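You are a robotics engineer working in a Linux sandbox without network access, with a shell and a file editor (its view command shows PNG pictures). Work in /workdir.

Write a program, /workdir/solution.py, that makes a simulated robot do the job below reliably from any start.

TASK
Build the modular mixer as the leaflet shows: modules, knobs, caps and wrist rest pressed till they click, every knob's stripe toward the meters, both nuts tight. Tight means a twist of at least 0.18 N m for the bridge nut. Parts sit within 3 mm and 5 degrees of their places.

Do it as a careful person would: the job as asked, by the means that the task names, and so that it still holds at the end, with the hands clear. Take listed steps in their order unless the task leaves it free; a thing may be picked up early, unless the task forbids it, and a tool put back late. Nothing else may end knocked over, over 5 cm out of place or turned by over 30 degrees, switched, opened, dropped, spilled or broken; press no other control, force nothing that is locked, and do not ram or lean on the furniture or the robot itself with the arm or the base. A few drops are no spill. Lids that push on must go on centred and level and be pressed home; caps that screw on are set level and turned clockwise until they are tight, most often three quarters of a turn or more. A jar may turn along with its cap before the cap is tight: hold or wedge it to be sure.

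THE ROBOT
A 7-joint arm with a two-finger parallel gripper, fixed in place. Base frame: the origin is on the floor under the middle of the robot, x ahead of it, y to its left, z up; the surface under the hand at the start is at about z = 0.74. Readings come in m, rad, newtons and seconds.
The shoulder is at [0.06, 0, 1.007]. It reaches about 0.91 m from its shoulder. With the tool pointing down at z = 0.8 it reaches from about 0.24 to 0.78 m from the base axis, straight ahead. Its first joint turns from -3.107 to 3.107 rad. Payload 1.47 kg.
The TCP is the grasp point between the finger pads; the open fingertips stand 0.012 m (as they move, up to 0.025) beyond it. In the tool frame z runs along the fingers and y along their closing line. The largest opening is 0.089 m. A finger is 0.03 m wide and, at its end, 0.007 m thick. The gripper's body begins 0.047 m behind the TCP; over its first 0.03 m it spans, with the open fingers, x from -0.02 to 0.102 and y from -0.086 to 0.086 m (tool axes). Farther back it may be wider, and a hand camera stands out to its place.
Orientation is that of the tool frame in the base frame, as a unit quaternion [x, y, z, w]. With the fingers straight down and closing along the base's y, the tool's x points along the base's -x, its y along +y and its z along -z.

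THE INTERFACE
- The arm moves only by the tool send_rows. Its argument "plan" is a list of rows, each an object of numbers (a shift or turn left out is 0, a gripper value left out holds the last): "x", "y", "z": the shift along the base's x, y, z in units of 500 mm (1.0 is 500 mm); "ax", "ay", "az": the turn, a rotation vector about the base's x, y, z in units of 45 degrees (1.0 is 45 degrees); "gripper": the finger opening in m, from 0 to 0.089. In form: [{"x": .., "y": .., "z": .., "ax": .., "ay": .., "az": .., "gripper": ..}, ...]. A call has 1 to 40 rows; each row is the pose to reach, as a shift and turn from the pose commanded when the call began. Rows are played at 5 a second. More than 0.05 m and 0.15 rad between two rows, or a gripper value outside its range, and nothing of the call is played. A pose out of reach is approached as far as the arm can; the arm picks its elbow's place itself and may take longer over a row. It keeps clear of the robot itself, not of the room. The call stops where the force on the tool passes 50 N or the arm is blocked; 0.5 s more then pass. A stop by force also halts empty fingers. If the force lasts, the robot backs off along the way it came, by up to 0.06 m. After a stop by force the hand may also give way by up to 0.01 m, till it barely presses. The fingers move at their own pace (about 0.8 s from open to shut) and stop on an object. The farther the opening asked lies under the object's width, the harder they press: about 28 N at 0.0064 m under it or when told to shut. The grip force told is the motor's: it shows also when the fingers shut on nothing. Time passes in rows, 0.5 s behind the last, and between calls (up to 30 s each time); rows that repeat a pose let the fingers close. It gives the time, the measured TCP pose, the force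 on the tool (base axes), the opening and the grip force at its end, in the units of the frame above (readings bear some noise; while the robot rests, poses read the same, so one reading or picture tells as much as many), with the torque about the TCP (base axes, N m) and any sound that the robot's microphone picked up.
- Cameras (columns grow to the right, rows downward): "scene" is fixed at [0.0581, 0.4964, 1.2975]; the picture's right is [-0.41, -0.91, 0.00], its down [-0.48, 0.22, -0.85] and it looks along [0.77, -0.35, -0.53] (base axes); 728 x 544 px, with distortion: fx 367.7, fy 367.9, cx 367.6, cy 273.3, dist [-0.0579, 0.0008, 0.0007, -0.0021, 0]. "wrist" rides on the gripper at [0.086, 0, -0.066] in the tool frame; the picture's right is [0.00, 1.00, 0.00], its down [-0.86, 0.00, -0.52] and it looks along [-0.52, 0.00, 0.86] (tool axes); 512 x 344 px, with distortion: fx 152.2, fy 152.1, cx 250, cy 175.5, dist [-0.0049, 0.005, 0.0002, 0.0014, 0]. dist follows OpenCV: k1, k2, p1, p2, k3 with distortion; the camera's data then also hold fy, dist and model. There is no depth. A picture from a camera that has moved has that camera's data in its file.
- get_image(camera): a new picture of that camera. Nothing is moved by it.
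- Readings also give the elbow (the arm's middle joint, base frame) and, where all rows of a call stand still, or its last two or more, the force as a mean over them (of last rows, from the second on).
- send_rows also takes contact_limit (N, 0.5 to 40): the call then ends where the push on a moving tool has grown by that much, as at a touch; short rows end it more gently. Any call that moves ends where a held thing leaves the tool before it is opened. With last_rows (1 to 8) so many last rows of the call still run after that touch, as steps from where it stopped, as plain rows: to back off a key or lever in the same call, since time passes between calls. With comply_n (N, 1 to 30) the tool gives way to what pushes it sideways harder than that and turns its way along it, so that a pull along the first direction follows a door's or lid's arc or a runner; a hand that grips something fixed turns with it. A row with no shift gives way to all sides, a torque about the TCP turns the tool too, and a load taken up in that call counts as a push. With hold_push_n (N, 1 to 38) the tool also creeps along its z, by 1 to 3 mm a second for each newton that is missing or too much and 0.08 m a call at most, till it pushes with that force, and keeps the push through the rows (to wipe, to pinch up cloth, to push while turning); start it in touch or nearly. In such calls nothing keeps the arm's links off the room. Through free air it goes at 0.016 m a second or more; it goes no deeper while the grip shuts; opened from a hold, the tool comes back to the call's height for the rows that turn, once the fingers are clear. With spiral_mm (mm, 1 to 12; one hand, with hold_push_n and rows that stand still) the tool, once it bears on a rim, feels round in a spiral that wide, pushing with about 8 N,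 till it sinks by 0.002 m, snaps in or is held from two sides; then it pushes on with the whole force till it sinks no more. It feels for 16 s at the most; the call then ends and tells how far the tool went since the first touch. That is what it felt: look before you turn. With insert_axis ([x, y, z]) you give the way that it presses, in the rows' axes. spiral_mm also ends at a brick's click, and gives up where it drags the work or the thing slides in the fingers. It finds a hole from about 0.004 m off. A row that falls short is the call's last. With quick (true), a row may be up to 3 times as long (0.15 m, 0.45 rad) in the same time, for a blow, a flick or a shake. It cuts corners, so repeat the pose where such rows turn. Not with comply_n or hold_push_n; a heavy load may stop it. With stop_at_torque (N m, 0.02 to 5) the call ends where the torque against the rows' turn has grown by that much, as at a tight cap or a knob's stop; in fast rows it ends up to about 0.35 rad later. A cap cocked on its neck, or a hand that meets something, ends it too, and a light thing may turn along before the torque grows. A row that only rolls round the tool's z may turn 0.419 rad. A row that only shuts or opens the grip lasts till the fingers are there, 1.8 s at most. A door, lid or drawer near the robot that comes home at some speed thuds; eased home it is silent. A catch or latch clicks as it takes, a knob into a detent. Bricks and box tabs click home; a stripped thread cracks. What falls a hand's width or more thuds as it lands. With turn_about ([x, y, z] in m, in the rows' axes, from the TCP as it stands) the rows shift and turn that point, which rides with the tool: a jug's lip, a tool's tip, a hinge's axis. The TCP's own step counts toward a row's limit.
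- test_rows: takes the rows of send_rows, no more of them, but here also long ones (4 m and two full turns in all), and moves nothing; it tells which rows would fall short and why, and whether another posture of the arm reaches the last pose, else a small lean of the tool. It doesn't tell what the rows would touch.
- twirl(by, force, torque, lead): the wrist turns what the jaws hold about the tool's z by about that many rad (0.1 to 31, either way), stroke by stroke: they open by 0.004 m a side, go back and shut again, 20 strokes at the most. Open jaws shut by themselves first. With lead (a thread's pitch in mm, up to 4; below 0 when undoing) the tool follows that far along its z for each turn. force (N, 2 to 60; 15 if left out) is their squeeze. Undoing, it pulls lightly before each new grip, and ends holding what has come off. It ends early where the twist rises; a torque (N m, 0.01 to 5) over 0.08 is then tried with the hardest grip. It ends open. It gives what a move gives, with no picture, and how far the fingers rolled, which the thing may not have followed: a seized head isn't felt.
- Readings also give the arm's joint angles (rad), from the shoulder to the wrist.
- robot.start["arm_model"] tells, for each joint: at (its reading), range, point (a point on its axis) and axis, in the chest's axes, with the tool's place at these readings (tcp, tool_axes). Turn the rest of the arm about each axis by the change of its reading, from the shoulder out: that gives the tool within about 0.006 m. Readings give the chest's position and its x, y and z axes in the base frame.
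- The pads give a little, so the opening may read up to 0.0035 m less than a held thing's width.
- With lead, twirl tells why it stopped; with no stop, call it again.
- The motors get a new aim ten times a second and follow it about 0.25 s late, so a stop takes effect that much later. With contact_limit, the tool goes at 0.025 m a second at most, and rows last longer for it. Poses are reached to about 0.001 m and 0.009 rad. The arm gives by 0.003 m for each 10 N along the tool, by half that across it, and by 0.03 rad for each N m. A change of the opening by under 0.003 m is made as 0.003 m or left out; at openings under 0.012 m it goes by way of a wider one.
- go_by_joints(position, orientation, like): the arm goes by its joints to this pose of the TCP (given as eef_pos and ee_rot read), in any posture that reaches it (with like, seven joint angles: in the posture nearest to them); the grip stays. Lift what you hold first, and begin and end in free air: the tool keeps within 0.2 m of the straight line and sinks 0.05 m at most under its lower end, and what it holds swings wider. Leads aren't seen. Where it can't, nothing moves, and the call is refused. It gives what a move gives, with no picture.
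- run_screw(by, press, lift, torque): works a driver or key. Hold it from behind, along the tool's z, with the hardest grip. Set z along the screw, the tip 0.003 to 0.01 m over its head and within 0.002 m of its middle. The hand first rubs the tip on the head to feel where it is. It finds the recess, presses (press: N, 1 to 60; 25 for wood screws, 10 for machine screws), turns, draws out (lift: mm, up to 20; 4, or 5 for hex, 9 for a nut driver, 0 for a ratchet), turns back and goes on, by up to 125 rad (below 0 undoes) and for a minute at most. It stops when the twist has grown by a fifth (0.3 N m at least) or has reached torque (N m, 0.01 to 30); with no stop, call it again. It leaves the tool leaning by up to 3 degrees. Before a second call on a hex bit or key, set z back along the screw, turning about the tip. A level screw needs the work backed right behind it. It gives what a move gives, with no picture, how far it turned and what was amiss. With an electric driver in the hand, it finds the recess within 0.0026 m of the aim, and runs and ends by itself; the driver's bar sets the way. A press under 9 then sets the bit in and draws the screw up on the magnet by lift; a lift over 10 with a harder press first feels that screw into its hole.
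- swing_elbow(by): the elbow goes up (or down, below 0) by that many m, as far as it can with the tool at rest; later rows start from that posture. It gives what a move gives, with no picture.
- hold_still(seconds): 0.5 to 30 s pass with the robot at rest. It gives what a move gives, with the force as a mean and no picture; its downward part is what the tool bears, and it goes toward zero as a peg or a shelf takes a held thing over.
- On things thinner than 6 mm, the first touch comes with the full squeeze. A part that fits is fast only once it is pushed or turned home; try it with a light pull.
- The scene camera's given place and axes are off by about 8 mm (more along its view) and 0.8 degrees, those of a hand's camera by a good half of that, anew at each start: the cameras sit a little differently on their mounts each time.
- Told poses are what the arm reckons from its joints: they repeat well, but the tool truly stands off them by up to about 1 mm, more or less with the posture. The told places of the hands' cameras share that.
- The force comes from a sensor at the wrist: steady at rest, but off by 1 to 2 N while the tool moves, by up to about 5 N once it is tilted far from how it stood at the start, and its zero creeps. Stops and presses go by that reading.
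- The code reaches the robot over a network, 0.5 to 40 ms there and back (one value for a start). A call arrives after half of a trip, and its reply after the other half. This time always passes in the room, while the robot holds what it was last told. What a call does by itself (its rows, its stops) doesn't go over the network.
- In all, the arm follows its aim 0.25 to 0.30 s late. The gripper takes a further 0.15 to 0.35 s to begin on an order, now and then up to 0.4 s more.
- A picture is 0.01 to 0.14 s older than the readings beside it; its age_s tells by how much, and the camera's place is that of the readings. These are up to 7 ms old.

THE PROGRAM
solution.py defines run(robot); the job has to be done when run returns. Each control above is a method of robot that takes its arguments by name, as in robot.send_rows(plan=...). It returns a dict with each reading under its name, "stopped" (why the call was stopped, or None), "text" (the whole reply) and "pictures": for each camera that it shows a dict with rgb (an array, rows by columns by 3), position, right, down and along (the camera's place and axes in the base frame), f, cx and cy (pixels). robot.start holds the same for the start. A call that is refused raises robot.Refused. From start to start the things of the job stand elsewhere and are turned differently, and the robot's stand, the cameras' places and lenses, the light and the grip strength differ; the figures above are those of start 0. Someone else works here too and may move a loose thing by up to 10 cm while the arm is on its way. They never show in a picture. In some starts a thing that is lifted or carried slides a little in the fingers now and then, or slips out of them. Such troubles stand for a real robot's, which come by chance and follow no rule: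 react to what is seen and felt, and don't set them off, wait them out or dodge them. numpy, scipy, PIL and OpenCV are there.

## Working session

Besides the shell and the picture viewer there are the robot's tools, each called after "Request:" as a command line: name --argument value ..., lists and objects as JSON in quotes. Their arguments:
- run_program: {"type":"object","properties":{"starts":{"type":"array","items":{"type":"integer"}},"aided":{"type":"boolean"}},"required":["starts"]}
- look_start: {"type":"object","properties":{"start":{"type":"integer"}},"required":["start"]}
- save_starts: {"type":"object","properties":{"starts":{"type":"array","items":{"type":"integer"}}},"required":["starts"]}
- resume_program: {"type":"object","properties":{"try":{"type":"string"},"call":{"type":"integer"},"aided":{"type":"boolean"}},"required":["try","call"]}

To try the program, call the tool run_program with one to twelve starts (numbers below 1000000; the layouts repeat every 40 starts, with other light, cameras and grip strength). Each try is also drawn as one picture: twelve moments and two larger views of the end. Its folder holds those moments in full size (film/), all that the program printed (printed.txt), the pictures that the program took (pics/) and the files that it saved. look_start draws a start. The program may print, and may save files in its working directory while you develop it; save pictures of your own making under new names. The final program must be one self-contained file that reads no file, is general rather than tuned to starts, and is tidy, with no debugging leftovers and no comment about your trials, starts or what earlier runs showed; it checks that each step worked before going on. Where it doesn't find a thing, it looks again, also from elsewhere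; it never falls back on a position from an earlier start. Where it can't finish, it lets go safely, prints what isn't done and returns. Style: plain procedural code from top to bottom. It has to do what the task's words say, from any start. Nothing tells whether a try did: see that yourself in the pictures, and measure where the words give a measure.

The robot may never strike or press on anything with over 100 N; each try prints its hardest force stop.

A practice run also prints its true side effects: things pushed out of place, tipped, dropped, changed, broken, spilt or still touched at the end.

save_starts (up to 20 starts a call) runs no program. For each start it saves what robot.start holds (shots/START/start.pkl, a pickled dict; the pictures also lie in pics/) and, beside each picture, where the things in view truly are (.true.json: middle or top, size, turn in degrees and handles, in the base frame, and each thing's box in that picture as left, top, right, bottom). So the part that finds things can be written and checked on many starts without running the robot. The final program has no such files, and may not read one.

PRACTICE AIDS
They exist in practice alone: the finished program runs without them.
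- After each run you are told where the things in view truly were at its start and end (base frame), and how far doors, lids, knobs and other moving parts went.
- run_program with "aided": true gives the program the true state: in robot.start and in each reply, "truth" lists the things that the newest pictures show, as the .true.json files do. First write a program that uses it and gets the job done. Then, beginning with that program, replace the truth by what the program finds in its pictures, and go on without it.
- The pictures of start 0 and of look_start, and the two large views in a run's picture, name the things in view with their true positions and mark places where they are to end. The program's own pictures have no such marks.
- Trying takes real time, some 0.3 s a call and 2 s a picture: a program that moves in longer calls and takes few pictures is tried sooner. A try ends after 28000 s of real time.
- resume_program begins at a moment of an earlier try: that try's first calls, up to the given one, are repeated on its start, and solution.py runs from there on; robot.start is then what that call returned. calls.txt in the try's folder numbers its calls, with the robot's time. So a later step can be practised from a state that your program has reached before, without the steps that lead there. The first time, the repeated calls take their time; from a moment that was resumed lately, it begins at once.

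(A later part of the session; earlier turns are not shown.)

```bash
cd /workdir; cat dev/core_arm.py dev/core_plan.py
```

```text
# ---------------------------------------------------------------- the arm

SHOULDER = np.array([0.06, 0.0, 1.007])
WIDE = 0.089


def wrist(position, axis):
    """The wrist's distance from the shoulder, and where the tool's x points when the last joint is at zero."""
    p = position - 0.247 * axis - SHOULDER
    out = p - axis * (p @ axis)
    return np.hypot(np.linalg.norm(out) - 0.076, p @ axis), out / np.linalg.norm(out)


def spin_of(tool):
    out = wrist(tool[:3, 3], tool[:3, 2])[1]
    return np.arctan2(np.cross(tool[:3, 0], out) @ tool[:3, 2], out @ tool[:3, 0])


def tool_at(position, axis, spin):
    axis = axis / np.linalg.norm(axis)
    out = wrist(position, axis)[1]
    x = out * np.cos(spin) + np.cross(out, axis) * np.sin(spin)
    return pose(position, np.column_stack([x, np.cross(axis, x), axis]))


def reachable(tool, spare=0.0):
    stretch = wrist(tool[:3, 3], tool[:3, 2])[0]
    behind_tool = tool[:3, 3] - 0.2 * tool[:3, 2]
    return (0.16 < stretch < 0.644 - spare and abs(spin_of(tool)) < 2.9 - 12 * spare
            and min(np.hypot(*tool[:2, 3]), np.hypot(*behind_tool[:2])) > 0.23 + spare)


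def take_reading(reply):
    state["reply"], state["width"] = reply, reply["width"]
    state["tool"] = pose(reply["eef_pos"] + state["bias"], Rotation.from_quat(reply["ee_rot"]).as_matrix())
    if "heard" in reply["text"]:
        state["heard"] += reply["text"].split("heard")[1].splitlines()[0]
    return reply


def play(poses, opening=None, **limits):
    """Send poses as rows; returns why the arm stopped early, or None."""
    for first in range(0, len(poses), 40):
        rows, aim = [], state["aim"]
        for target in poses[first:first + 40]:
            values = np.r_[(target[:3, 3] - aim[:3, 3]) / 0.5, turn_between(aim, target) / (np.pi / 4)]
            rows.append(dict(zip(("x", "y", "z", "ax", "ay", "az"), values.tolist())))
            if opening is not None:
                rows[-1]["gripper"] = float(opening)
        reply = take_reading(state["robot"].send_rows(plan=rows, **limits))
        stopped = reply["stopped"] or ("out of reach" if "out of reach" in reply["text"] else None)
        astray = np.linalg.norm(state["tool"][:3, 3] - target[:3, 3]) > 0.002
        state["aim"] = state["tool"] if stopped or astray or "hold_push_n" in limits else target
        if stopped:
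            return stopped
    return None


def straight(a, b, step=0.04, turn_step=0.13):
    shift, turn = b[:3, 3] - a[:3, 3], turn_between(a, b)
    count = int(max(np.linalg.norm(shift) / step, np.linalg.norm(turn) / turn_step)) + 1
    return [pose(a[:3, 3] + shift * s, pose(turn=turn * s)[:3, :3] @ a[:3, :3]) for s in np.arange(1, count + 1) / count]


def move(target, opening=None, step=0.04, **limits):
    return play(straight(state["aim"], target, step) + [target], opening, **limits)


def set_grip(opening):
    return play([state["aim"]] * 3, opening)


def settle(target, within):
    """Reach a pose closely, by aiming off by what is left over."""
    stopped = move(target, step=0.01)
    for _ in range(3):
        shift, turn = target[:3, 3] - state["tool"][:3, 3], turn_between(state["tool"], target)
        if stopped or np.linalg.norm(shift[:2]) < within and np.linalg.norm(turn) < 8 * within:
            break
        stopped = move(pose(state["aim"][:3, 3] + shift * (0.8, 0.8, 0), pose(turn=turn)[:3, :3] @ state["aim"][:3, :3]))
    return stopped


def polar(tool):
    """A tool pose as azimuth, radius, height, its axis seen from that azimuth, and the last joint's angle."""
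    azimuth = heading(tool[:3, 3])
    return np.r_[azimuth, np.hypot(*tool[:2, 3]), tool[2, 3], tool[:3, 2] @ flat(0, 0, azimuth)[:3, :3], spin_of(tool)]


def from_polar(v):
    turn = flat(0, 0, v[0])[:3, :3]
    return tool_at(turn @ (v[1], 0, v[2]), turn @ v[3:6], v[6])


def sweep(a, b):
    """Poses from one polar pose to another, on an arc round the base."""
    count = 1
    while True:
        poses = [from_polar(v) for v in np.linspace(a, b, count + 1)]
        worst = max(max(np.linalg.norm(p[:3, 3] - q[:3, 3]) / 0.022, np.linalg.norm(turn_between(p, q)) / 0.13)
                    for p, q in zip(poses, poses[1:]))
        if worst < 1 and abs(a[6] - b[6]) < 2 * count:
            return poses
        count = max(count + 1, int(count * min(worst, 4)))


def look():
    """A picture from the hand's camera."""
    shot = make_shot(state["robot"].get_image(camera="wrist")["pictures"]["wrist"], state["width"])
    change = shot["tool"][:3, 3] - state["tool"][:3, 3]
    state["bias"], state["aim"], state["tool"] = state["bias"] + change, shifted(state["aim"], change), shot["tool"]
    return shot


def outward(azimuth, radius, height, tilt, spin=0.0):
    return from_polar(np.array([azimuth, radius, height, np.sin(tilt), 0, -np.cos(tilt), spin]))


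def unwind(target):
    """Go to a pose high over the table in the plain posture: elbow up, last joint near its middle."""
    take_reading(state["robot"].go_by_joints(
        position=(target[:3, 3] - state["bias"]).tolist(), orientation=Rotation.from_matrix(target[:3, :3]).as_quat().tolist(),
        like=[float(heading(target[:3, 3] - SHOULDER)), 0.0, 0.0, 2.0, 0.0, 1.0, -float(spin_of(target))]))
    state["aim"] = state["tool"]


# ---------------------------------------------------------------- room to move

GAP = 0.006
HAND_SKINS = {}


def hand_skin(opening):
    """Points on the fingers, the gripper's body, its camera and the wrist, in the tool frame."""
    key = int(round(opening / MM))
    if key not in HAND_SKINS:
        body = [(-0.025, 0.106, -0.05, 0.05, -0.1, -0.044), (-0.044, 0.044, -0.06, 0.06, -0.16, -0.06),
                (-0.055, 0.055, -0.055, 0.055, -0.31, -0.16)]
        HAND_SKINS[key] = np.vstack([skin(hand_boxes(key * MM)[1:], 0.005), skin(body, 0.011)])
    return HAND_SKINS[key]


def lift_for(tool, points, relief):
    """How far the hand, as these points, and the wrist's joint would have to rise to be above the relief."""
    joint = tool[:3, 3] - 0.247 * tool[:3, 2] - 0.076 * wrist(tool[:3, 3], tool[:3, 2])[1]
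    return rise(np.vstack([apply(tool, points), joint + 0.055 * (np.array(circle(8) + [0 * UP]) - UP)]), relief).max()


def fits(tool, opening, relief):
    return reachable(tool, 0.009) and lift_for(tool, hand_skin(opening), relief) < -0.0015


def ground(spare=0.0, without=None):
    """The relief of the parts, widened by so much, and of the tall things."""
    return np.maximum(cv2.dilate(heights(without), disc(spare)), state["tall"])


def travel(target, opening=None):
    """Up, across and down onto the target. A held part is kept low, just clear of what it passes."""
    part, start = held(), state["aim"]
    points = hand_skin(state["width"] if opening is None else opening)
    if part:
        points = np.vstack([points, apply(part["grip"], MODELS[part["kind"]]["skin"])])
    relief, spare = (ground(0.01), 0.012) if part else (ground(0.016), 0.025)
    ways = []
    for radius in (1.0, 0.62, 0.5, 0.4):
        stops = [polar(t) for t in (start, start, target, target)]
        stops[1][1], stops[2][1] = min(stops[1][1], radius), min(stops[2][1], radius)
        way = [start] + [p for a, b in zip(stops, stops[1:]) if np.any(a != b) for p in sweep(a, b)[1:]]
        level = np.array([p[2, 3] for p in way])
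        needed = level + spare + np.array([lift_for(p, points, relief) for p in way])
        needed = ndimage.maximum_filter1d(needed if part else np.maximum(needed, level), 5, mode="nearest")
        needed[[0, -1]] = np.maximum(needed, level)[[0, -1]]
        apart = np.abs(np.subtract.outer(np.arange(len(way)), np.arange(len(way))))
        way = [shifted(p, UP * up) for p, up in zip(way, np.max(needed - 0.018 * apart, 1) - level)]
        ways.append((max(p[2, 3] for p in way) + 0.001 * len(way) + 0.1 * sum(not reachable(p) for p in way), way))
    way = min(ways, key=lambda w: w[0])[1]
    rows = straight(start, way[0], 0.02 if part else 0.04) + way + way[-1:] + straight(way[-1], target, 0.02 if part else 0.04)
    return play(rows + [target], opening)


def over(tool, opening, least):
    """The pose straight above this one from which the hand, opened so far, is clear of everything."""
    return shifted(tool, UP * max(least, lift_for(tool, hand_skin(opening), ground(0.004)) + 0.012))


# ---------------------------------------------------------------- how to take a part and where to put it

STEEPEST = np.cos(np.radians(57))
LET_GO_TILTS = {"module": (0,), "bridge": (0, 36), "rest": (0, 42), "knob": (0, 15, 28), "cap": (0, 15, 28), "nut": (0, 15, 25)}


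def underside(place):
    """The part's own axis that points down."""
    down = -place[2, :3]
    return np.sign(down) * (np.abs(down) == np.abs(down).max())


def grips(kind, place, relief, pitches, shifts=(0,), rolls=(0,)):
    """Ways to pinch a part where it lies, the best first. The hand may be pitched about its closing line, shifted along
    the fingers' width or rolled off the part's faces. "reach" is the hand's pose at the part, "grip" the part's in the hand."""
    found, down, roomy = [], underside(place), cv2.dilate(relief, disc(0.004))
    level = [pinch for pinch in MODELS[kind]["pinches"] if abs(pinch[1] @ down) < 0.1]
    for pinch, way, pitch, shift, roll in product(level, (1, -1), np.radians(pitches), shifts, np.radians(rolls)):
        centre, axis, width, depths, drawback = pinch
        y, z = way * axis, down * np.cos(pitch) + np.cross(axis, down) * np.sin(pitch)
        square, opening = pose(centre, np.column_stack([np.cross(y, z), y, z])), width + 2 * GAP + 0.04 * abs(roll)
        for depth in depths:
            back = pose((shift * MM, 0, depth - fingertip(width)))
            reach = square @ pose(turn=(roll, 0, 0)) @ back
            tool = place @ reach
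            if -tool[2, 2] > STEEPEST and fits(tool, opening, relief):
                cost = (drawback + 0.5 * pitch ** 2 + 70 * (depths[0] - depth) + 0.02 * spin_of(tool) ** 2 + 0.04 * abs(shift)
                        + 2 * abs(roll) + 0.3 * (not fits(tool, opening, roomy)))
                found.append({"cost": cost, "reach": reach, "grip": inverse(square @ back), "width": width,
                              "opening": opening, "drawback": drawback})
    return sorted(found, key=lambda g: g["cost"])


def free_seats(thing):
    """The free seats on the frame that this part belongs on, in each turn that it may have there."""
    taken = [t["seat"][:3, 3] for t in things if "seat" in t]
    turns = {"cap": 2, "rest": 2, "nut": 12}.get(thing["kind"], 1)
    return [seat @ pose(turn=UP * 2 * np.pi * i / turns) for kind, colour, seat in SEATS for i in range(turns)
            if kind == thing["kind"] and thing["colour"] in (None, colour) and not any(np.allclose(seat[:3, 3], t) for t in taken)]


def plan_mounting(thing, place, relief):
    """A grip with which an upright part goes from this pose straight onto a seat, or None."""
    if place[2, 2] < 0.8:
        return None
    plans, at_seat = [], ground(without=thing)
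    for grip in [g for g in grips(thing["kind"], place, relief, (0,)) if g["drawback"] < 0.5][:40]:
        for seat in free_seats(thing):
            tool = things[0]["pose"] @ seat @ inverse(grip["grip"])
            cost = grip["cost"] + 0.03 * spin_of(tool) ** 2 + 0.02 * abs(spin_of(tool) - spin_of(place @ inverse(grip["grip"])))
            if thing["kind"] == "knob":
                cost += 0.15 * (1 - grip["grip"][0, 1]) + 0.3 * abs(grip["grip"][1, 1])
            plans.append((cost, tool, dict(grip, seat=seat)))
    return next((plan for _, tool, plan in sorted(plans, key=lambda p: p[0]) if fits(tool, plan["width"] + 0.008, at_seat)), None)


def laid(kind, place, down):
    """The part turned the shortest way till this side of it is down, and lowered onto the table."""
    now = place[:3, :3] @ down / np.linalg.norm(down)
    axis = np.cross(now, -UP)
    turn = pose(turn=axis / max(np.linalg.norm(axis), 1e-9) * np.arccos(np.clip(-now[2], -1, 1)))
    place = pose(place[:3, 3], turn[:3, :3] @ place[:3, :3])
    return shifted(place, UP * (TABLE - apply(place, MODELS[kind]["corners"])[:, 2].min()))


def turn_overs(thing, relief):
    """Ways to turn a part a quarter turn toward upright: a grip, the side to let go on, the side that it ends on."""
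    kind, place, down = thing["kind"], thing["pose"], underside(thing["pose"])
    sides = np.array(SIDES[:1] if down[2] < 0.5 else SIDES[2:], float)
    ways = []
    for grip in grips(kind, place, relief, (0, 20, -20, 30, -30, 38, -38, 45, -45, 52, -52)):
        for side in sides:
            for tilt in np.radians(LET_GO_TILTS[kind]):
                lean = side * np.cos(tilt) + down * np.sin(tilt)
                tool = laid(kind, place, lean) @ inverse(grip["grip"])
                if -tool[2, 2] > STEEPEST and apply(tool, hand_skin(grip["width"] + 0.008))[:, 2].min() > TABLE + 0.0015:
                    ways.append(dict(grip, cost=grip["cost"] + tilt ** 2 + 1 + tool[2, 2], lean=lean, side=side))
    return sorted(ways, key=lambda w: w["cost"])


def landings(thing, way, avoid=None):
    """Poses on a free part of the table at which the hand can let go of the part, the nearest first."""
    kind, shape = thing["kind"], MODELS[thing["kind"]]
    relief = ground(0.004, thing)
    free = state["top"] & (relief == 0)
    if avoid is not None:
        free[around(avoid, 0.07)] = False
    free = ndimage.distance_transform_edt(free) * CELL
    lying = laid(kind, thing["pose"], way["lean"])
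    centre = apply(lying, shape["middle"])
    places = cells_at(0)[::12, ::12][free[::12, ::12] > 0.04]
    radii = np.hypot(*places[:, :2].T)
    costs = np.linalg.norm(places - centre, axis=1) + 2 * np.maximum(np.abs(radii - 0.5) - 0.12, 0)
    yaws, given = np.radians(np.arange(-180, 180, 20)), []
    for index in np.argsort(costs[:, None] + 0.03 * np.abs(yaws), None)[:8000]:
        spot, yaw = places[index // len(yaws)], yaws[index % len(yaws)]
        if all(np.linalg.norm(spot - p) > 0.05 or abs(wrap(yaw - q)) > 0.8 for p, q in given):
            place = flat(*spot[:2], yaw, 0) @ shifted(lying, -centre * (1, 1, 0))
            tool = place @ inverse(way["grip"])
            if (free[cell_of(apply(place, shape["skin"][::3]))].min() > 0.024 and abs(spin_of(tool)) < 2.5
                    and fits(tool, way["width"] + 2 * GAP, relief)):
                given.append((spot, yaw))
                yield place


def moves(thing, relief):
    """Ways to take a part and lay it down again on the same side; awkward grips are tried only if there is no other."""
    kind, place = thing["kind"], thing["pose"]
    side = np.array(max(RESTS_ON[kind] + SIDES, key=lambda d: np.dot(d, -place[2, :3]) + 0.01 * (d in RESTS_ON[kind])), float)
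    found = grips(kind, place, relief, range(-48, 49, 12))
    if not found and kind in SMALL:
        found = grips(kind, place, relief, range(-54, 55, 6), shifts=(0, 5, -5, 9, -9))
    elif not found:
        found = grips(kind, place, relief, range(-48, 49, 12), rolls=(10, -10, 18, -18, 26, -26))
    return [dict(grip, lean=side, side=side) for grip in found]


def plan_next(thing):
    """What to do with a part: mount it, else turn it over, else move it to where one of these can be done."""
    kind, place, relief = thing["kind"], thing["pose"], ground()
    plan = plan_mounting(thing, place, relief)
    if plan:
        return plan
    for find_ways in [moves] if upright(thing) else [turn_overs, moves]:
        for way in find_ways(thing, relief)[:16:2]:
            for landing in list(islice(landings(thing, way), 8)):
                thing["pose"] = laid(kind, landing, way["side"])
                good = plan_mounting(thing, thing["pose"], ground()) if upright(thing) else turn_overs(thing, ground())
                thing["pose"], plan = place, plan or dict(way, landing=landing)
                if good:
                    return dict(way, landing=landing)
        if plan:
            return plan
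    return None


def plan_clearing(thing):
    """A loose neighbour that keeps the hand from this part and a plan to move it away, or None twice."""
    for other in sorted(loose(), key=lambda t: np.linalg.norm(middle(t) - middle(thing)))[1:6]:
        if moves(thing, ground(without=other)):
            for way in moves(other, ground())[:8]:
                for landing in landings(other, way, middle(thing)):
                    return other, dict(way, landing=landing)
    return None, None
```

```bash
cd /workdir; cat dev/core_job.py
```

```text
# ---------------------------------------------------------------- looking

def view(point, distance, spin=None, aside=0.045):
    """A picture of a point from about this far in front of the fingers, with the hand as upright as its reach allows."""
    spin = np.clip(spin_of(state["aim"]), -1.5, 1.5) if spin is None else spin
    part, relief, choices = held(), ground(0.01), []
    points = hand_skin(state["width"] if part else WIDE)
    if part:
        points = np.vstack([points, apply(part["grip"], MODELS[part["kind"]]["skin"])])
    for tilt in (0, 0.2, 0.4, 0.6, 0.8):
        for turn in (0, 0.6, -0.6, 1.3, -1.3):
            for side in (aside, aside - 0.045, aside + 0.045):
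                tool = outward(heading(point), np.hypot(*point[:2]), point[2], tilt, np.clip(spin + turn, -2.4, 2.4))
                tool = tool @ pose((-side, 0, -distance))
                up = max(0, lift_for(tool, points, relief) + 0.02)
                tool = shifted(tool, UP * up)
                choices.append((tilt + 0.3 * abs(turn) + 4 * abs(side - aside) + 12 * up + 9 * (not reachable(tool, 0.012)), tool))
    travel(min(choices, key=lambda c: c[0])[1], None if part else WIDE)
    return look()


def survey():
    """Pictures of the whole table from high up, in a fan that goes each way till the table ends."""
    first, shots = state["azimuth"], []
    for way in (1, -1):
        for i in range(way < 0, 7):
            azimuth = first + 0.42 * way * i
            if shots:
                ray = np.array([outward(azimuth, r, TABLE, 0)[:3, 3] for r in np.arange(0.35, 0.75, 0.01)])
                bare = [visible(s, ray) & (oddness(sample(tint_of(s), project(s, ray))) < 1) for s in shots]
                if i > 1 and np.sum(np.any(bare, 0)) < 3:
                    break
            for radius, tilt in ((0.38, 0.35), (0.56, 0.6))[::1 - 2 * (i % 2)]:
                target = outward(azimuth, radius, 0.96, tilt)
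                travel(target, None if held() else WIDE)
                shots.append(look())
            if "table" not in state:
                state["table"] = table_colour(shots)
    return shots


def first_look():
    """Survey the table, find the frame and with it the camera's true place on the hand, then find the parts."""
    frame, shots = things[0], survey()
    state["table"] = table_colour(shots)
    for shot in shots:
        shot.pop("tint", None)
    map_table(shots)
    guesses, close, fits_found = outlines(shots, 45, 233, 244, 9), [], []
    among_parts = [np.linalg.norm(cells_at(0)[..., :2] - at, axis=2) < size for at, size in ((0, 0.72), (guesses[0][:2], 0.22))]
    state["tall"][np.any(among_parts, 0) & (state["tall"] > 0.07)] = 0.07
    for x, y, yaw in guesses:
        if not close or np.hypot(x - centre[0], y - centre[1]) > 0.08:
            centre = np.array([x, y, TABLE + 0.045])
            close = [view(centre, 0.115, spin) for spin in (-2.2, -0.75, 0.75, 2.2)]
        for quarter in range(4):
            frame["pose"], state["mount"] = flat(x, y, yaw + quarter * np.pi / 2), np.eye(4)
            fits_found.append((calibrate(frame, close), frame["pose"], state["mount"]))
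        match, frame["pose"], state["mount"] = max(fits_found, key=lambda f: f[0])
        if match > 0.68 and len(fits_found) > 4:
            break
    if match < 0.5:
        raise RuntimeError("the frame isn't found")
    shots += close
    refine(frame, shots, ON_TABLE, mount=True)
    state["tall"] *= 0
    find_long(shots)
    map_table(shots)
    hunt(shots)


def find_frame(shots):
    frame, trials = things[0], []
    for x, y, yaw in outlines(shots, 45, 233, 244, 6):
        for quarter in range(4):
            put(frame, flat(x, y, yaw + quarter * np.pi / 2))
            trials.append((fit_lying(frame, nearest(shots, middle(frame), 3) or shots, 0.016, 0.04), frame["pose"]))
    match, place = max(trials, key=lambda t: t[0], default=(0, None))
    put(frame, place if match > 0.5 else None)


def hunt(shots):
    """Find what is missing in these pictures, and in closer ones of whatever they leave unexplained."""
    looked = []
    for _ in range(4):
        if things[0]["pose"] is None:
            find_frame(shots)
        if things[0]["pose"] is not None:
            find(shots)
        places = [p for p in strange_places(shots) if all(np.linalg.norm(p - q) > 0.05 for q in looked)] if missing() else []
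        if not places:
            return
        looked.append(places[0])
        shots = shots + [view(places[0], 0.12, spin) for spin in (-1.0, 1.0)]


def lose(thing):
    state["last seen"] = middle(thing)
    put(thing, None)


def recover():
    """Find the missing parts again: first round the place where one was last seen, then on the whole table."""
    point = state.pop("last seen", None)
    if missing() and point is not None:
        hunt([view(np.r_[point[:2], TABLE + 0.03], 0.13, spin) for spin in (-1.9, 0, 1.9)])
    if missing():
        shots = survey()
        for shot in shots:
            notice(shot)
        hunt(shots)
        for thing in missing():
            thing["tries"] += 4


def notice(shot):
    """Forget the places of loose parts that this picture shows to be gone."""
    for thing in loose():
        if thing["pose"][2, 3] < TABLE + 0.04 and gone(thing, shot):
            place, thing["pose"] = thing["pose"], None
            there = thing["kind"] not in ("bridge", "rest") and fitted(thing["kind"], place, [shot], 0.002, 0.02)["merit"] > 0.55
            thing["pose"] = place
            if not there:
                lose(thing)


def confirm(thing, shots, allowed):
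    """Fit a loose part anew in close pictures; if it isn't within so much of where it was, it counts as lost."""
    before = middle(thing)
    kind, place = thing["kind"], thing["pose"]
    put(thing, None)
    trial = fitted(kind, place, shots, 0.006, 0.1 if kind in SMALL else 0.04)
    put(thing, trial["pose"])
    if trial["merit"] < 0.45 or np.linalg.norm(middle(thing) - before) > allowed:
        lose(thing)
    for shot in shots:
        notice(shot)
    return thing["pose"] is not None


def from_both_sides(point, distance, shots):
    """These pictures and one more, with the hand turned the other way."""
    spin = spin_of(state["aim"])
    return shots + [view(point, distance, spin - 2.6 * np.sign(spin + 1e-6))]


def inspect(thing):
    """Take a close look at a loose part: where it is, which side is down and, for a module, which one it is."""
    kind, place, centre = thing["kind"], thing["pose"], middle(thing)
    distance, floor = 0.07 if kind in SMALL else 0.1, apply(place, MODELS[kind]["corners"])[:, 2].min()
    shots = [view(centre, distance)]
    if kind != "module":
        put(thing, None)
        trial = best_face(kind, place, floor, shots, RESTS_ON[kind])
        if not upright(trial) or trial["merit"] < 0.7 or kind == "rest":
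            shots = from_both_sides(centre, distance, shots)
            trial = best_face(kind, place, floor, shots, RESTS_ON[kind])
        put(thing, trial["pose"])
    if not confirm(thing, shots, 0.008):
        return False
    if kind == "module":
        names = [name for name in BAYS if all(t["colour"] != name for t in things if "seat" in t)]
        thing["colour"] = module_name(thing, shots, names) if upright(thing) else None
    return True


def see_grip(thing, shot):
    """Measure how a part sits in the fingers: off to one side, or else slid down between them."""
    small, start, fits_found = thing["kind"] in SMALL, thing["grip"], []
    for spans, freedom in (({0: 0.003, 1: 0.0025}, (0.003, 0.002, 0.0007)), ({2: 0.009, 1: 0.0025}, (0.0007, 0.002, 0.003))):
        thing["grip"] = start
        search(thing, [shot], {**spans, 4: 0.1 if small else 0.06})
        match = refine(thing, [shot], (*freedom, 0.02, 0.05, 0.02))
        off = (thing["grip"] - start)[:3, :3] @ MODELS[thing["kind"]]["middle"] + (thing["grip"] - start)[:3, 3]
        fits_found.append((match - 40 * max(abs(off[0]) - 0.002, 0) - 0.06 * (2 in spans) - 40 * max(-off[2] - 0.002, 0), thing["grip"]))
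    match, thing["grip"] = max(fits_found, key=lambda f: f[0])
    if thing["kind"] == "knob":
        angle, plain = stripe(thing, [shot])
        if plain > 0.15:
            thing["grip"] = thing["grip"] @ pose(turn=UP * angle)
    return match


# ---------------------------------------------------------------- handling

def still_held(thing):
    """Whether the part is still between the fingers; if it isn't, the hand opens and the part counts as lost."""
    if "grip" not in thing:
        return False
    thing["pose"] = state["tool"] @ thing["grip"]
    if state["reply"]["finger_force"] > 10 and abs(state["width"] - thing["width"]) < 0.005:
        return True
    del thing["grip"]
    lose(thing)
    set_grip(max(thing["width"], state["width"]) + 0.008)
    move(shifted(state["aim"], UP * 0.05))
    return False


def pick(thing, plan):
    """Look once more from just above, then go down and pinch the part. Returns whether it is held."""
    opening = plan["opening"]
    wide = min(opening + 0.035, WIDE)
    if travel(over(thing["pose"] @ plan["reach"], wide, 0.035), wide) or not confirm(thing, [look()], 0.004) or missing():
        return False
    tool = thing["pose"] @ plan["reach"]
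    if lift_for(tool, hand_skin(opening), ground(without=thing)) > 0.0005:
        return False
    start = over(tool, opening, 0.015)
    move(shifted(tool, UP * max(state["aim"][2, 3] - tool[2, 3], 0.015)), opening)
    stopped = settle(start, 0.001) or move(shifted(state["aim"], tool[:3, 3] - start[:3, 3]), step=0.005, contact_limit=6)
    if stopped and state["tool"][2, 3] - tool[2, 3] > 0.003:
        move(start)
        return False
    set_grip(0.0)
    short = apply(inverse(state["tool"]), tool[:3, 3]) * (1, 0, 1)
    thing.update(grip=shifted(plan["grip"], short), width=plan["width"], origin=thing["pose"])
    return still_held(thing)


def let_go(thing):
    """Open the fingers a little and draw back along them."""
    thing["pose"] = state["tool"] @ thing.pop("grip")
    set_grip(state["width"] + 0.009)
    back = state["aim"] if abs(state["aim"][2, 1]) < 0.3 else state["aim"] @ pose((0, 0, -0.025))
    play(straight(state["aim"], back, 0.006) + straight(back, shifted(back, UP * 0.04), 0.015))


def put_down(thing, landing, side):
    """Carry the held part to this pose on the table and let go of it there; it will come to rest on that side."""
    tool = landing @ inverse(thing["grip"])
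    tool = shifted(tool, UP * max(-0.004, TABLE + 0.001 - apply(tool, hand_skin(state["width"] + 0.009))[:, 2].min()))
    travel(shifted(tool, UP * 0.02))
    if still_held(thing):
        move(tool, step=0.002, contact_limit=3)
    if still_held(thing):
        let_go(thing)
        put(thing, laid(thing["kind"], thing["pose"], side))


def put_aside(thing):
    """Put the held part down on the nearest free place, or else where it came from."""
    side = underside(thing["pose"])
    put_down(thing, next(landings(thing, dict(thing, lean=side)), thing["origin"]), side)


def above_seat(thing, seat):
    return (state["tool"] @ thing["grip"] - things[0]["pose"] @ seat)[2, 3]


def see_frame(shot):
    """Fit the frame anew in this picture. Returns whether it is where it was; if not, it is looked for."""
    frame = things[0]
    before = middle(frame)
    if fit_lying(frame, [shot], 0.003, 0.01) > 0.4 and np.linalg.norm(middle(frame) - before) < 0.004:
        return True
    lose(frame)
    find_frame([shot])
    if frame["pose"] is None:
        recover()
    if frame["pose"] is None:
        raise RuntimeError("the frame isn't found")
    return False


def line_up(thing, seat):
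    """Bring the held part just above its seat, measuring both in one picture. Returns whether it is there."""
    frame, clear = things[0], FITTING[thing["kind"]][0]
    for _ in range(4):
        hover = shifted(frame["pose"] @ seat, UP * (clear + 0.008)) @ inverse(thing["grip"])
        if np.linalg.norm(hover[:3, 3] - state["aim"][:3, 3]) > 0.02:
            travel(hover)
        else:
            move(hover, step=0.01)
        if not still_held(thing):
            return False
        shot = look()
        if not see_frame(shot):
            continue
        match = see_grip(thing, shot)
        tool = frame["pose"] @ seat @ inverse(thing["grip"])
        if match < 0.3 or not reachable(tool) or lift_for(tool, hand_skin(state["width"] + 0.004), ground()) > 0.002:
            return False
        if np.linalg.norm(turn_between(tool, hover)) < 0.1 and np.linalg.norm((tool - hover)[:2, 3]) < 0.004:
            return not settle(shifted(tool, UP * clear), 0.0004) and still_held(thing)
    return False


def push(force, **more):
    play([state["aim"]] * 6, hold_push_n=force, insert_axis=[0, 0, -1], **more)


def clicked():
    return "snap" in state["heard"]


def feed_in(thing, seat):
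    """Lower the held part into its seat, feeling for the way in if it stands on a rim. Returns whether it went in."""
    clear, inside = FITTING[thing["kind"]][:2]
    move(shifted(state["aim"], -UP * (clear + 0.002)), step=0.002, contact_limit=3)
    before, spirals = np.inf, 0
    while still_held(thing) and above_seat(thing, seat) > (0.002 if thing["kind"] == "bridge" else inside) and not clicked():
        stuck, before = before - above_seat(thing, seat) < 0.0015, above_seat(thing, seat)
        if stuck and (spirals == 2 or before < inside):
            break
        push(8, **({"spiral_mm": 3 + spirals} if stuck else {}))
        spirals += stuck
    return clicked() or "grip" in thing and above_seat(thing, seat) < inside


def tamp(thing, seat, along, forces):
    """Press on a part in its seat with the shut fingertips, harder and harder till it clicks.
    Returns how far it then stands above its seat."""
    top = apply(things[0]["pose"] @ seat, np.array([along, -0.003 * (thing["kind"] == "module"), 2 * MODELS[thing["kind"]]["half"][2]]))
    tool = pose(top + UP * fingertip(0), state["aim"][:3, :3])
    height = max(state["aim"][2, 3] - tool[2, 3], FITTING[thing["kind"]][1] + 0.006)
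    move(pose(np.r_[state["aim"][:2, 3], tool[2, 3] + height], tool[:3, :3]))
    move(shifted(tool, UP * height), 0.0)
    move(shifted(tool, -UP * 0.002), step=0.004, contact_limit=3)
    for force in forces:
        if not clicked():
            push(force)
    left = state["tool"][2, 3] - tool[2, 3]
    thing["pose"] = shifted(things[0]["pose"] @ seat, UP * left)
    move(shifted(state["aim"], UP * 0.03))
    return left


def press_home(thing, seat):
    """Press the part home that the fingers hold in its seat, and let go of it. Returns whether it is home."""
    in_fingers, on_top = FITTING[thing["kind"]][2:]
    for force in in_fingers:
        if not clicked() and still_held(thing):
            push(force)
    if "grip" in thing:
        let_go(thing)
    for along in (0, 0.055, -0.055) if thing["kind"] in ("bridge", "rest") else (0,):
        if clicked() or tamp(thing, seat, along, on_top) < 0.002 and thing["kind"] == "bridge":
            return True
    return clicked()


def tighten(nut, seat):
    """Screw down the nut that the fingers hold on its stud. Returns whether it came down and tight."""
    nut["pose"], reason = state["tool"] @ nut.pop("grip"), None
    for _ in range(6):
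        reason = take_reading(state["robot"].twirl(by=20, force=15, torque=0.28, lead=1.0))["stopped"]
        state["aim"] = state["tool"]
        if reason:
            break
    move(shifted(state["aim"], UP * 0.03))
    left = tamp(nut, seat, 0, FITTING["nut"][3])
    if left > 0.003 or left > -0.003 and not any(word in (reason or "") for word in ("torque", "too hard")):
        raise RuntimeError("a nut doesn't come down tight")
    return left > -0.003


def mount(thing, seat):
    """Put the held part on its seat, or else put it aside."""
    for _ in range(3):
        state["heard"] = ""
        if not line_up(thing, seat):
            break
        if feed_in(thing, seat):
            if tighten(thing, seat) if thing["kind"] == "nut" else press_home(thing, seat):
                thing["seat"], thing["pose"] = seat, things[0]["pose"] @ seat
            return
        if "grip" not in thing:
            return
        rise_by = FITTING[thing["kind"]][0] + 0.01 - above_seat(thing, seat)
        if move(shifted(state["tool"], UP * rise_by), step=0.004, contact_limit=14) and still_held(thing):
            let_go(thing)
            lose(thing)
            return
    if still_held(thing):
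        put_aside(thing)


def stripe_error(knob, shots):
    """How far a mounted knob is turned off its place."""
    place, knob["pose"] = knob["pose"], None
    trial = fitted("knob", place, shots, 0.001, 0)
    knob["pose"] = place
    return wrap(heading(trial["pose"][:, 0]) - heading(place[:, 0]))


def turn_knob(knob, by):
    """Turn a mounted knob by so much, in strokes short enough to keep the fingers off its neighbours."""
    strokes = int(abs(by) / 0.7) + 1
    tools = [knob["pose"] @ pose((0, 0, fingertip(0.019) + 0.005), np.array([[0, s, 0], [s, 0, 0], [0, 0, -1]])) for s in (1, -1)]
    tool = min(tools, key=lambda t: abs(spin_of(t)))
    start, end = (pose(tool[:3, 3], pose(turn=UP * side * by / strokes / 2)[:3, :3] @ tool[:3, :3]) for side in (-1, 1))
    travel(shifted(start, UP * 0.025), 0.028)
    for _ in range(strokes):
        settle(shifted(start, UP * 0.018), 0.0006)
        if move(shifted(state["aim"], -UP * 0.018), step=0.005, contact_limit=6):
            break
        set_grip(0.0)
        move(pose(state["aim"][:3, 3], end[:3, :3] @ start[:3, :3].T @ state["aim"][:3, :3]))
        set_grip(0.026)
        move(shifted(state["aim"], UP * 0.018))
    move(shifted(state["aim"], UP * 0.02))


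def align_knobs():
    """Look at each module's knobs from close above and turn them till their stripes point to the meters."""
    for x in BAYS.values():
        pair = [t for t in things if t["kind"] == "knob" and abs(t["seat"][0, 3] - x * MM) < MM]
        for _ in range(5):
            point = np.mean([middle(t) for t in pair], 0) + UP * 0.009
            shots = [view(point, 0.035, spin, 0.07) for spin in (-1.5, 1.5)]
            if all(see_frame(shot) for shot in shots):
                askew = [(t, error) for t in pair for error in [stripe_error(t, shots)] if abs(error) > np.radians(2.5)]
                if not askew:
                    break
                for knob, error in askew:
                    turn_knob(knob, -error)
        else:
            print("A knob's stripe may still be off.")


def advance(thing):
    """Take one part one step on: mount it, turn it over, or move it or its neighbour so that the hand gets at it."""
    thing["tries"] += 1
    if abs(state["reply"]["joint angles"][2]) > 0.7:
        high = outward(heading(state["aim"][:3, 3]), 0.45, 1.0, 0.3)
        travel(high, WIDE)
        unwind(high)
    if not inspect(thing) or missing():
        return
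    plan = plan_next(thing)
    if not plan:
        thing, plan = plan_clearing(thing)
    if plan and pick(thing, plan):
        if "seat" in plan:
            mount(thing, plan["seat"])
        else:
            put_down(thing, plan["landing"], plan["side"])


def effort(thing):
    """A guess at how hard it is to mount this part next."""
    direct = plan_mounting(thing, thing["pose"], ground())
    return 0.3 * thing["tries"] + (not direct) + 0.5 * (not upright(thing)) + np.linalg.norm(middle(thing) - middle(things[0]))


def build():
    first_look()
    for kind in ("module", "knob", "cap", "bridge", "rest", "nut"):
        for thing in things:
            thing["tries"] *= thing["kind"] != kind
        while left := [t for t in things if t["kind"] == kind and "seat" not in t]:
            if max(t["tries"] for t in left + things[:1]) >= PATIENCE:
                raise RuntimeError("a %s can't be found or mounted" % kind)
            if missing():
                recover()
            else:
                advance(min(left, key=effort))
        if kind == "knob":
            align_knobs()


def finish():
    """Put down what is held, take the hand away and say how things stand."""
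    if held() and still_held(held()):
        put_aside(held())
    travel(outward(heading(state["aim"][:3, 3]), 0.45, 1.0, 0.3), WIDE)
    left = [" ".join(filter(None, (t["colour"], t["kind"]))) for t in things[1:] if "seat" not in t]
    print("Not mounted: " + ", ".join(left) if left else "The mixer is built.")


def run(robot):
    state.clear()
    state.update(robot=robot, bias=np.zeros(3), heard="", mount=np.eye(4), tall=np.zeros(GRID, np.float32))
    things[:] = [{"kind": kind, "colour": None if kind in ("frame", "module") else colour, "pose": None, "tries": 0}
                 for kind, colour, _ in [("frame", None, None)] + SEATS]
    take_reading(robot.start)
    state["aim"], state["azimuth"] = state["tool"], heading(state["tool"][:3, 3])
    try:
        unwind(outward(state["azimuth"], 0.45, 1.0, 0.3))
        build()
    except (RuntimeError, robot.Refused) as reason:
        print("Stopped:", reason)
    finish()
```

```bash
cd /workdir; cat dev/wrap.py; cat dev/k4.py; cat dev/k3.py; cat dev/lg.sh dev/sm.sh dev/sub.py; cat dev/sn.py dev/crop.py
```

```text
# ======================= development wrapper =======================
import pickle, time, traceback, zlib, copy
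DEV = {'n': 0, 'truth': [], 'snaps': [], 'pic': 0}
def note(*a):
    with open('log.txt', 'a') as f: print(*a, file=f)
def desc(T):
    if T is None: return 'None'
    e = Rotation.from_matrix(T[:3, :3]).as_euler('ZYX', degrees=True)
    return '(%.1f %.1f %.1f|%.1f %.1f %.1f)' % (*(T[:3, 3] * 1000), *e)
def nm(t): return '%s%d.%s' % (t['kind'], [i for i, u in enumerate(things) if u is t][0] if any(u is t for u in things) else -1, t.get('colour'))
def vs_truth(t, P=None):
    P = t['pose'] if P is None else P
    if P is None: return ''
    m = apply(P, MODELS[t['kind']]['middle']); c = [u for u in DEV['truth'] if t['kind'] in u['name']]
    if not c: return ''
    u = min(c, key=lambda u: np.linalg.norm(np.array(u['centre']) - m)); d = (m - u['centre']) * 1e3
    if np.linalg.norm(d) > 30: return ''
    return 'ERR[%.1f %.1f %.1f|%.1f] tilt %s %s' % (*d, np.degrees(wrap(heading(P[:, 0]) - np.radians(u['yaw']))), u['tilt'], u['name'][:4])
SKIP = ('time_s', 'eef_pos', 'ee_rot', 'wrist_force', 'ft_torque', 'width', 'finger_force', 'joint angles', 'elbow', 'chest position', 'chest axes', 'mean force', 'stops so far', 'truth')
class Capped(Exception): pass
class Spy:
    def __init__(s, r): s.r = r; s.start = r.start; s.Refused = r.Refused
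    def __getattr__(s, name):
        def call(**kw):
            if DEV['n'] > DEV.get('cap', 1000): raise Capped()
            r = getattr(s.r, name)(**kw); DEV['n'] += 1
            tr = r.get('truth')
            if tr: DEV['truth'] = tr['things'] if isinstance(tr, dict) else tr
            if name == 'get_image': return r
            extra = [l[:200 if name != 'twirl' else 400].replace('the force on the tool changed by as much as was asked', 'TOUCH').replace('the commanded pose is now the measured one', '') for l in r['text'].split('\n') if l.split(':')[0] not in SKIP and l.strip() and l[0] not in ' {[}]']
            k = {a: b for a, b in kw.items() if a not in ('plan', 'insert_axis', 'position', 'orientation', 'like')}
            note('  #%d %s%s t%.0f p[%.1f %.1f %.1f] F[%.1f %.1f %.1f] Tz%.2f w%.1f g%.0f j7 %.2f j3 %.1f' % (DEV['n'], len(kw['plan']) if 'plan' in kw else name, k or '', r['time_s'], *(np.array(r['eef_pos']) * 1e3), *r['wrist_force'], r['ft_torque'][2], r['width'] * 1e3, r['finger_force'], r['joint angles'][6], r['joint angles'][2]), *extra)
            return r
        return call
def spy(name, after=None, before=None):
    f = globals()[name]
    def g(*a, **k):
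        x = before(*a, **k) if before else None
        t0 = time.process_time(); r = f(*a, **k); DEV['dt'] = time.process_time() - t0
        if after: after(r, x, *a, **k)
        return r
    globals()[name] = g
def snap(r, x):
    r['n'] = DEV['n']; DEV['last'] = r
    with open('snaps.pkl', 'ab') as f:
        pickle.dump({'n': DEV['n'], 'shot': {k: v for k, v in r.items() if k != 'rgb'}, 'png': cv2.imencode('.png', np.uint8(r['rgb']))[1], 'things': copy.deepcopy(things), 'mount': state['mount'], 'table': state.get('table'), 'truth': DEV['truth']}, f)
def checkpoint(*a):
    d = {'state': {k: v for k, v in state.items() if k not in ('robot', 'reply')}, 'things': things, 'n': DEV['n']}
    open('ck%04d.z' % DEV['n'], 'wb').write(zlib.compress(pickle.dumps(d), 1))
def plan_note(r, x, t):
    if not r: note('PLAN none', nm(t)); return
    T = t['pose'] @ r['reach']
    note('PLAN', nm(t), 'cost %.2f w%.0f' % (r['cost'], r['width'] * 1e3), 'tilt %.0f spin %.1f' % (np.degrees(np.arccos(min(1, -T[2, 2]))), spin_of(T)), 'seat ' + desc(r['seat']) if 'seat' in r else 'land %s side %s' % (desc(r['landing']), np.round(r['side'], 1)), '%.1fs' % DEV['dt'])
def all_things(r, x, *a):
    note('FOUND %.0fs mount %s' % (DEV['dt'], desc(state['mount'])), 'missing', [nm(t) for t in missing()])
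    for t, old in zip(things, x):
        if t['pose'] is not None and (old or DEV.get('all')): note('    ', nm(t), desc(t['pose']), vs_truth(t))
spy('look', snap)
spy('advance', None, lambda t: (checkpoint(), note('ADVANCE', nm(t), 'tries', t['tries'], 'call', DEV['n'])))
spy('recover', None, lambda: missing() and (checkpoint(), note('RECOVER', [nm(t) for t in missing()], 'call', DEV['n'])))
spy('plan_next', plan_note)
spy('hunt', all_things, lambda s: [t['pose'] is None or t['kind'] == 'frame' for t in things])
spy('lose', None, lambda t: (note('LOSE', nm(t), desc(t['pose']), 'call', DEV['n'], 'by', [f.name for f in traceback.extract_stack()[-7:-2] if f.name not in ('g', '<lambda>')]), DEV.setdefault('lost', []).append(t['kind'][:3] + str(DEV['n']))))
spy('fitted', lambda r, x, *a: DEV.update(merit=r['merit']))
spy('confirm', lambda r, x, t, *a: note('confirm @%d' % DEV['n'], nm(t), r, '%.2f' % DEV['merit'], desc(t['pose']), '' if not r else 'moved %.1f' % (1e3 * np.linalg.norm(middle(t) - x)), vs_truth(t)), lambda t, *a: middle(t))
spy('inspect', lambda r, x, t: r and note('inspect', nm(t), desc(t['pose']), vs_truth(t)))
spy('see_grip', lambda r, x, t, s: note('grip @%d' % DEV['n'], nm(t), '%.2f' % r, 'change', desc(pose((t['grip'] - x)[:3, 3], (t['grip'] @ inverse(x))[:3, :3])), vs_truth(t, s['tool'] @ t['grip'])), lambda t, s: t['grip'].copy())
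spy('fit_lying', lambda r, x, t, s, *a: t is things[0] and len(s) == 1 and note('frame @%d %.2f' % (DEV['n'], r), desc(inverse(x) @ t['pose']), vs_truth(t)), lambda t, *a: t['pose'].copy())
spy('above_seat', lambda r, x, *a: (DEV.get('ab') != DEV['n'] and note('      above %.1f' % (r * 1e3)), DEV.update(ab=DEV['n'])))
spy('feed_in', lambda r, x, t, s: (note('FEED', nm(t), r), r or DEV.setdefault('miss', []).append(t['kind'][:3] + str(DEV['n']))))
spy('press_home', lambda r, x, t, s: (note('PRESS', nm(t), r, state['heard']), r or DEV.setdefault('miss', []).append('P' + t['kind'][:3] + str(DEV['n']))))
spy('tamp', lambda r, x, t, *a: note('tamp', nm(t), '%.1f' % (r * 1e3)))
spy('stripe_error', lambda r, x, t, s: note('stripe @%d' % DEV['n'], nm(t), '%.1f' % np.degrees(r), vs_truth(t)))
spy('turn_knob', None, lambda t, by: note('TURN', nm(t), '%.1f' % np.degrees(by)))
spy('align_knobs', None, lambda: checkpoint())
spy('plan_clearing', lambda r, x, t: note('CLEAR', r[0] and nm(r[0])))
spy('line_up', lambda r, x, t, s: note('lined', r, '' if not r else desc(inverse(things[0]['pose'] @ s) @ state['tool'] @ t['grip'])))
for extra in DEV_EXTRA: exec(extra)
real_run, real_first = run, first_look
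def first_look():
    if not RESUME: return real_first()
    d = pickle.loads(zlib.decompress(open(RESUME, 'rb').read()))
    state.update(d['state']); things[:] = d['things']; DEV['n'] = d['n']
if RESUME: unwind_real = unwind; unwind = lambda t: unwind_real(t) if 'top' in state else None
def run(robot):
    t0 = time.time()
    try: real_run(Spy(robot))
    except Capped: note('CAPPED'); print('CAPPED')
    except Exception: note(traceback.format_exc()); print(traceback.format_exc()[-500:])
    print('calls', DEV['n'], 'lost', *DEV.get('lost', [])[:5], 'miss', *DEV.get('miss', [])[:5])
exec(open('/workdir/dev/sn.py').read())
def stripe_line(knob, shots, prior=0.25, side=True):
    across = np.arange(-3.25, 3.3, 0.25)
    path = [(y, 18) for y in np.arange(1.5, 7.1, 0.5)] + ([(9.5 - 0.05 * z, z) for z in range(4, 16, 2)] if side else [])
    points = np.array([[(x, y if z == 18 else np.sqrt(y * y - x * x), z) for x in across] for y, z in path]) * MM
    normals = np.array([UP if z == 18 else (0, 1, 0) for _, z in path])
    levers, moment, inertia = points[:, 13, 1] / MM, 0.0, 1e-6
    for shot in shots:
        place = place_in(knob, shot)
        sight = apply(inverse(place), camera(shot)[:3, 3]) - points[:, 13]
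        facing = np.sum(sight * normals, 1) / np.linalg.norm(sight, axis=1)
        seen = (facing > 0.35) & visible(shot, apply(place, points[:, 13]), knob)
        light = sample(shot["rgb"][..., 0 if knob['colour']=='blue' else 1], project(shot, apply(place, points)))
        light = light - np.linspace(light[:, :2].mean(1), light[:, -2:].mean(1), len(across), axis=1)
        ridge = np.maximum(light - 0.4 * light.max(1, keepdims=True), 0) + 1e-9
        offsets = ridge @ across / ridge.sum(1)
        weight = seen * (light.max(1) > 10) / 0.2 ** 2
        rows = np.c_[np.ones(len(path)), -levers]
        for _ in range(3):
            normal = rows.T @ (rows * weight[:, None]) + np.diag([prior ** -2.0, 1e-3])
            step = np.linalg.solve(normal, rows.T @ (weight * offsets))
            weight = seen * (light.max(1) > 10) / 0.2 ** 2 / (1 + ((offsets - rows @ step) / 0.2) ** 2)
        sure = 1 / np.linalg.inv(normal)[1, 1]
        moment, inertia = moment + sure * step[1], inertia + sure
    return moment / inertia, inertia ** -0.5
C=pickle.load(open('/workdir/dev/k3.pkl','rb')); R={}
for ty,run,n,i,yaw,ds in C:
    shots=[restore(d) for d in ds]; t=things[i]; s=shots[-1]
    if ty=='grip':
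        fit_lying(things[0],[s],0.003,0.01); see_grip(t,s); tr=t
    else:
        p=t['pose']; t['pose']=None; tr=fitted('knob',p,shots,0.001 if ty=='stripe' else 0.006,0); tr['colour']=t['colour']
    e0=wrap(heading(place_in(tr,s)[:,0])-np.radians(yaw)); out=[e0]
    for kw in ({'prior':0.1},{'prior':0.25},{'prior':1.0},{'prior':0.25,'side':False},{'prior':2,'side':False}):
        a,sg=stripe_line(tr,shots,**kw); out.append(e0+a)
    R.setdefault(ty,[]).append((np.degrees(out),run,n))
for ty,v in R.items():
    E=np.array([a for a,_,_ in v]); print(ty,len(E),'rms',np.sqrt(np.mean(np.clip(E,-10,10)**2,0)).round(2),'p95',np.percentile(abs(E),95,0).round(1),'max',abs(E).max(0).round(1))
    for a,run,n in sorted(v,key=lambda x:-abs(x[0][2]))[:4]: print('    ',run,n,a.round(1))
exec(open('/workdir/dev/sn.py').read())
# collect knob cases: (type, thing list, shots, index, truth yaw)
import copy
C=[]
for run in sys.argv[1:]:
    S=snaps(run); log=open('/workdir/runs/%s/log.txt'%run).read().split('\n'); ks=sorted(S); seen=set()
    for j,l in enumerate(log):
        w=l.split()
        if len(w)>2 and w[0] in('grip','confirm','stripe') and w[2].startswith('knob') and 'ERR' in l and ' tilt 0 ' in l+' ':
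            n=int(w[1][1:]); i=int(w[2][4:].split('.')[0])
            if n not in S or n>900 or (w[0],i,n if w[0]!='stripe' else 0) in seen: continue
            seen.add((w[0],i,n if w[0]!='stripe' else 0))
            d=S[n]; t=d['things'][i]
            if t['pose'] is None: continue
            p=(d['shot']['tool']@t['grip'] if 'grip' in t else t['pose'])[:3,3]
            u=min([u for u in d['truth'] if 'knob' in u['name']],key=lambda u:np.linalg.norm(np.array(u['centre'])-p))
            ty=w[0] if w[0]!='confirm' else 'pick' if any(x.startswith('PLAN') for x in log[j-3:j]) else 'inspect'
            C.append((ty,run,n,i,u['yaw'],[S[k] for k in ([ks[ks.index(n)-1],n] if w[0]=='stripe' else [n])]))
pickle.dump(C,open('/workdir/dev/k3.pkl','wb')); print(len(C))
#!/bin/sh
# lg.sh RUN from to : compact log between call numbers
awk -v a=${2:-0} -v b=${3:-99999} '{ if (match($0,/^  #[0-9]+/)) n=substr($0,4,RLENGTH-3)+0; if (n>=a && n<=b) print }' /workdir/runs/$1/log.txt | sed -e 's/ joints allow a turn about the tool.s z of: \[[^]]*\]//' -e 's/; the commanded pose now lies.*//' -e "s/'contact_limit': /cl/; s/'hold_push_n': /hp/; s/ j7 [-0-9.]* j3 [-0-9.]*//; s/ j7 [-0-9.]*//; s/^ *//" | cut -c1-${4:-200}
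#!/bin/sh
# sm.sh RUN : events only
grep -vE '^  #|^confirm @[0-9]+ [a-zA-Z0-9.]+ True|^frame @|^grip @|^inspect|^      above|^lined True|^FEED.*True|^stripe|^tamp|^     ' /workdir/runs/$1/log.txt | grep -vE '^PRESS.*True|^ADVANCE.*tries 0|^PLAN.*seat' | cut -c1-${2:-170}
def sub(f,a,b,c=1):
    f='/workdir/dev/'+f; s=open(f).read(); assert a in s,(f,a); assert c!=1 or s.count(a)==1,('many',f,a); open(f,'w').write(s.replace(a,b))
FILES=['core_all.py','devtools.py']
exec(open('/workdir/dev/load.py').read())
import zlib
def snaps(run):
    out={}
    with open('/workdir/runs/%s/snaps.pkl'%run,'rb') as f:
        while True:
            try: d=pickle.load(f)
            except EOFError: break
            out[d['n']]=d
    return out
def shot_of(d):
    s=dict(d['shot']); s['rgb']=np.float32(cv2.imdecode(d['png'],1)); s.pop('tint',None); return s
def restore(d):
    import copy
    things[:]=copy.deepcopy(d['things']); state['mount']=d['mount']
    if d['table'] is not None: state['table']=d['table']
    return shot_of(d)
def ck(run,n):
    f=max((g for g in glob.glob('/workdir/runs/%s/ck*.z'%run) if int(g[-6:-2])<=n),default=None) or min(glob.glob('/workdir/runs/%s/ck*.z'%run))
    d=pickle.loads(zlib.decompress(open(f,'rb').read())); state.update(d['state']); things[:]=d['things']; return f
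def pic(d,scale=2,marks=True):
    s=restore(d); im=overlay(s,things if marks else [],scale); cv2.putText(im,str(d['n']),(5,20),0,0.7,(0,255,255),2); return im
if __name__=='__main__' and len(sys.argv)>2 and sys.argv[0].endswith('sn.py'):
    ims=[]; S={}
    sc=float(sys.argv[1])
    for a in sys.argv[2:]:
        if '_' in a: S=snaps(a); continue
        n=min(S,key=lambda k:abs(k-int(a.rstrip('r')))); ims.append(pic(S[n],sc,not a.endswith('r')))
    tile(ims,1 if len(ims)==1 else 2 if len(ims)<=4 or sc>1.1 else 3)
exec(open('/workdir/dev/sn.py').read())
# crop.py scale half RUN n[:thing index] ...
sc,half=float(sys.argv[1]),int(sys.argv[2]); ims=[]
for a in sys.argv[3:]:
    if '_' in a: S=snaps(a); continue
    raw=a.endswith('r'); a=a.rstrip('r'); n=min(S,key=lambda k:abs(k-int(a.split(':')[0]))); s=restore(S[n])
    t=things[int(a.split(':')[1])] if ':' in a else held()
    u=project(s,apply(place_in(t,s),MODELS[t['kind']]['middle'])); im=overlay(s,[] if raw else [t],sc)
    im=cv2.getRectSubPix(im,(int(2*half*sc),)*2,tuple(map(float,(u+.5)*sc))); cv2.putText(im,str(n),(5,20),0,0.7,(0,255,255),2); ims.append(im)
tile(ims,max(1,1290//ims[0].shape[1]))
```

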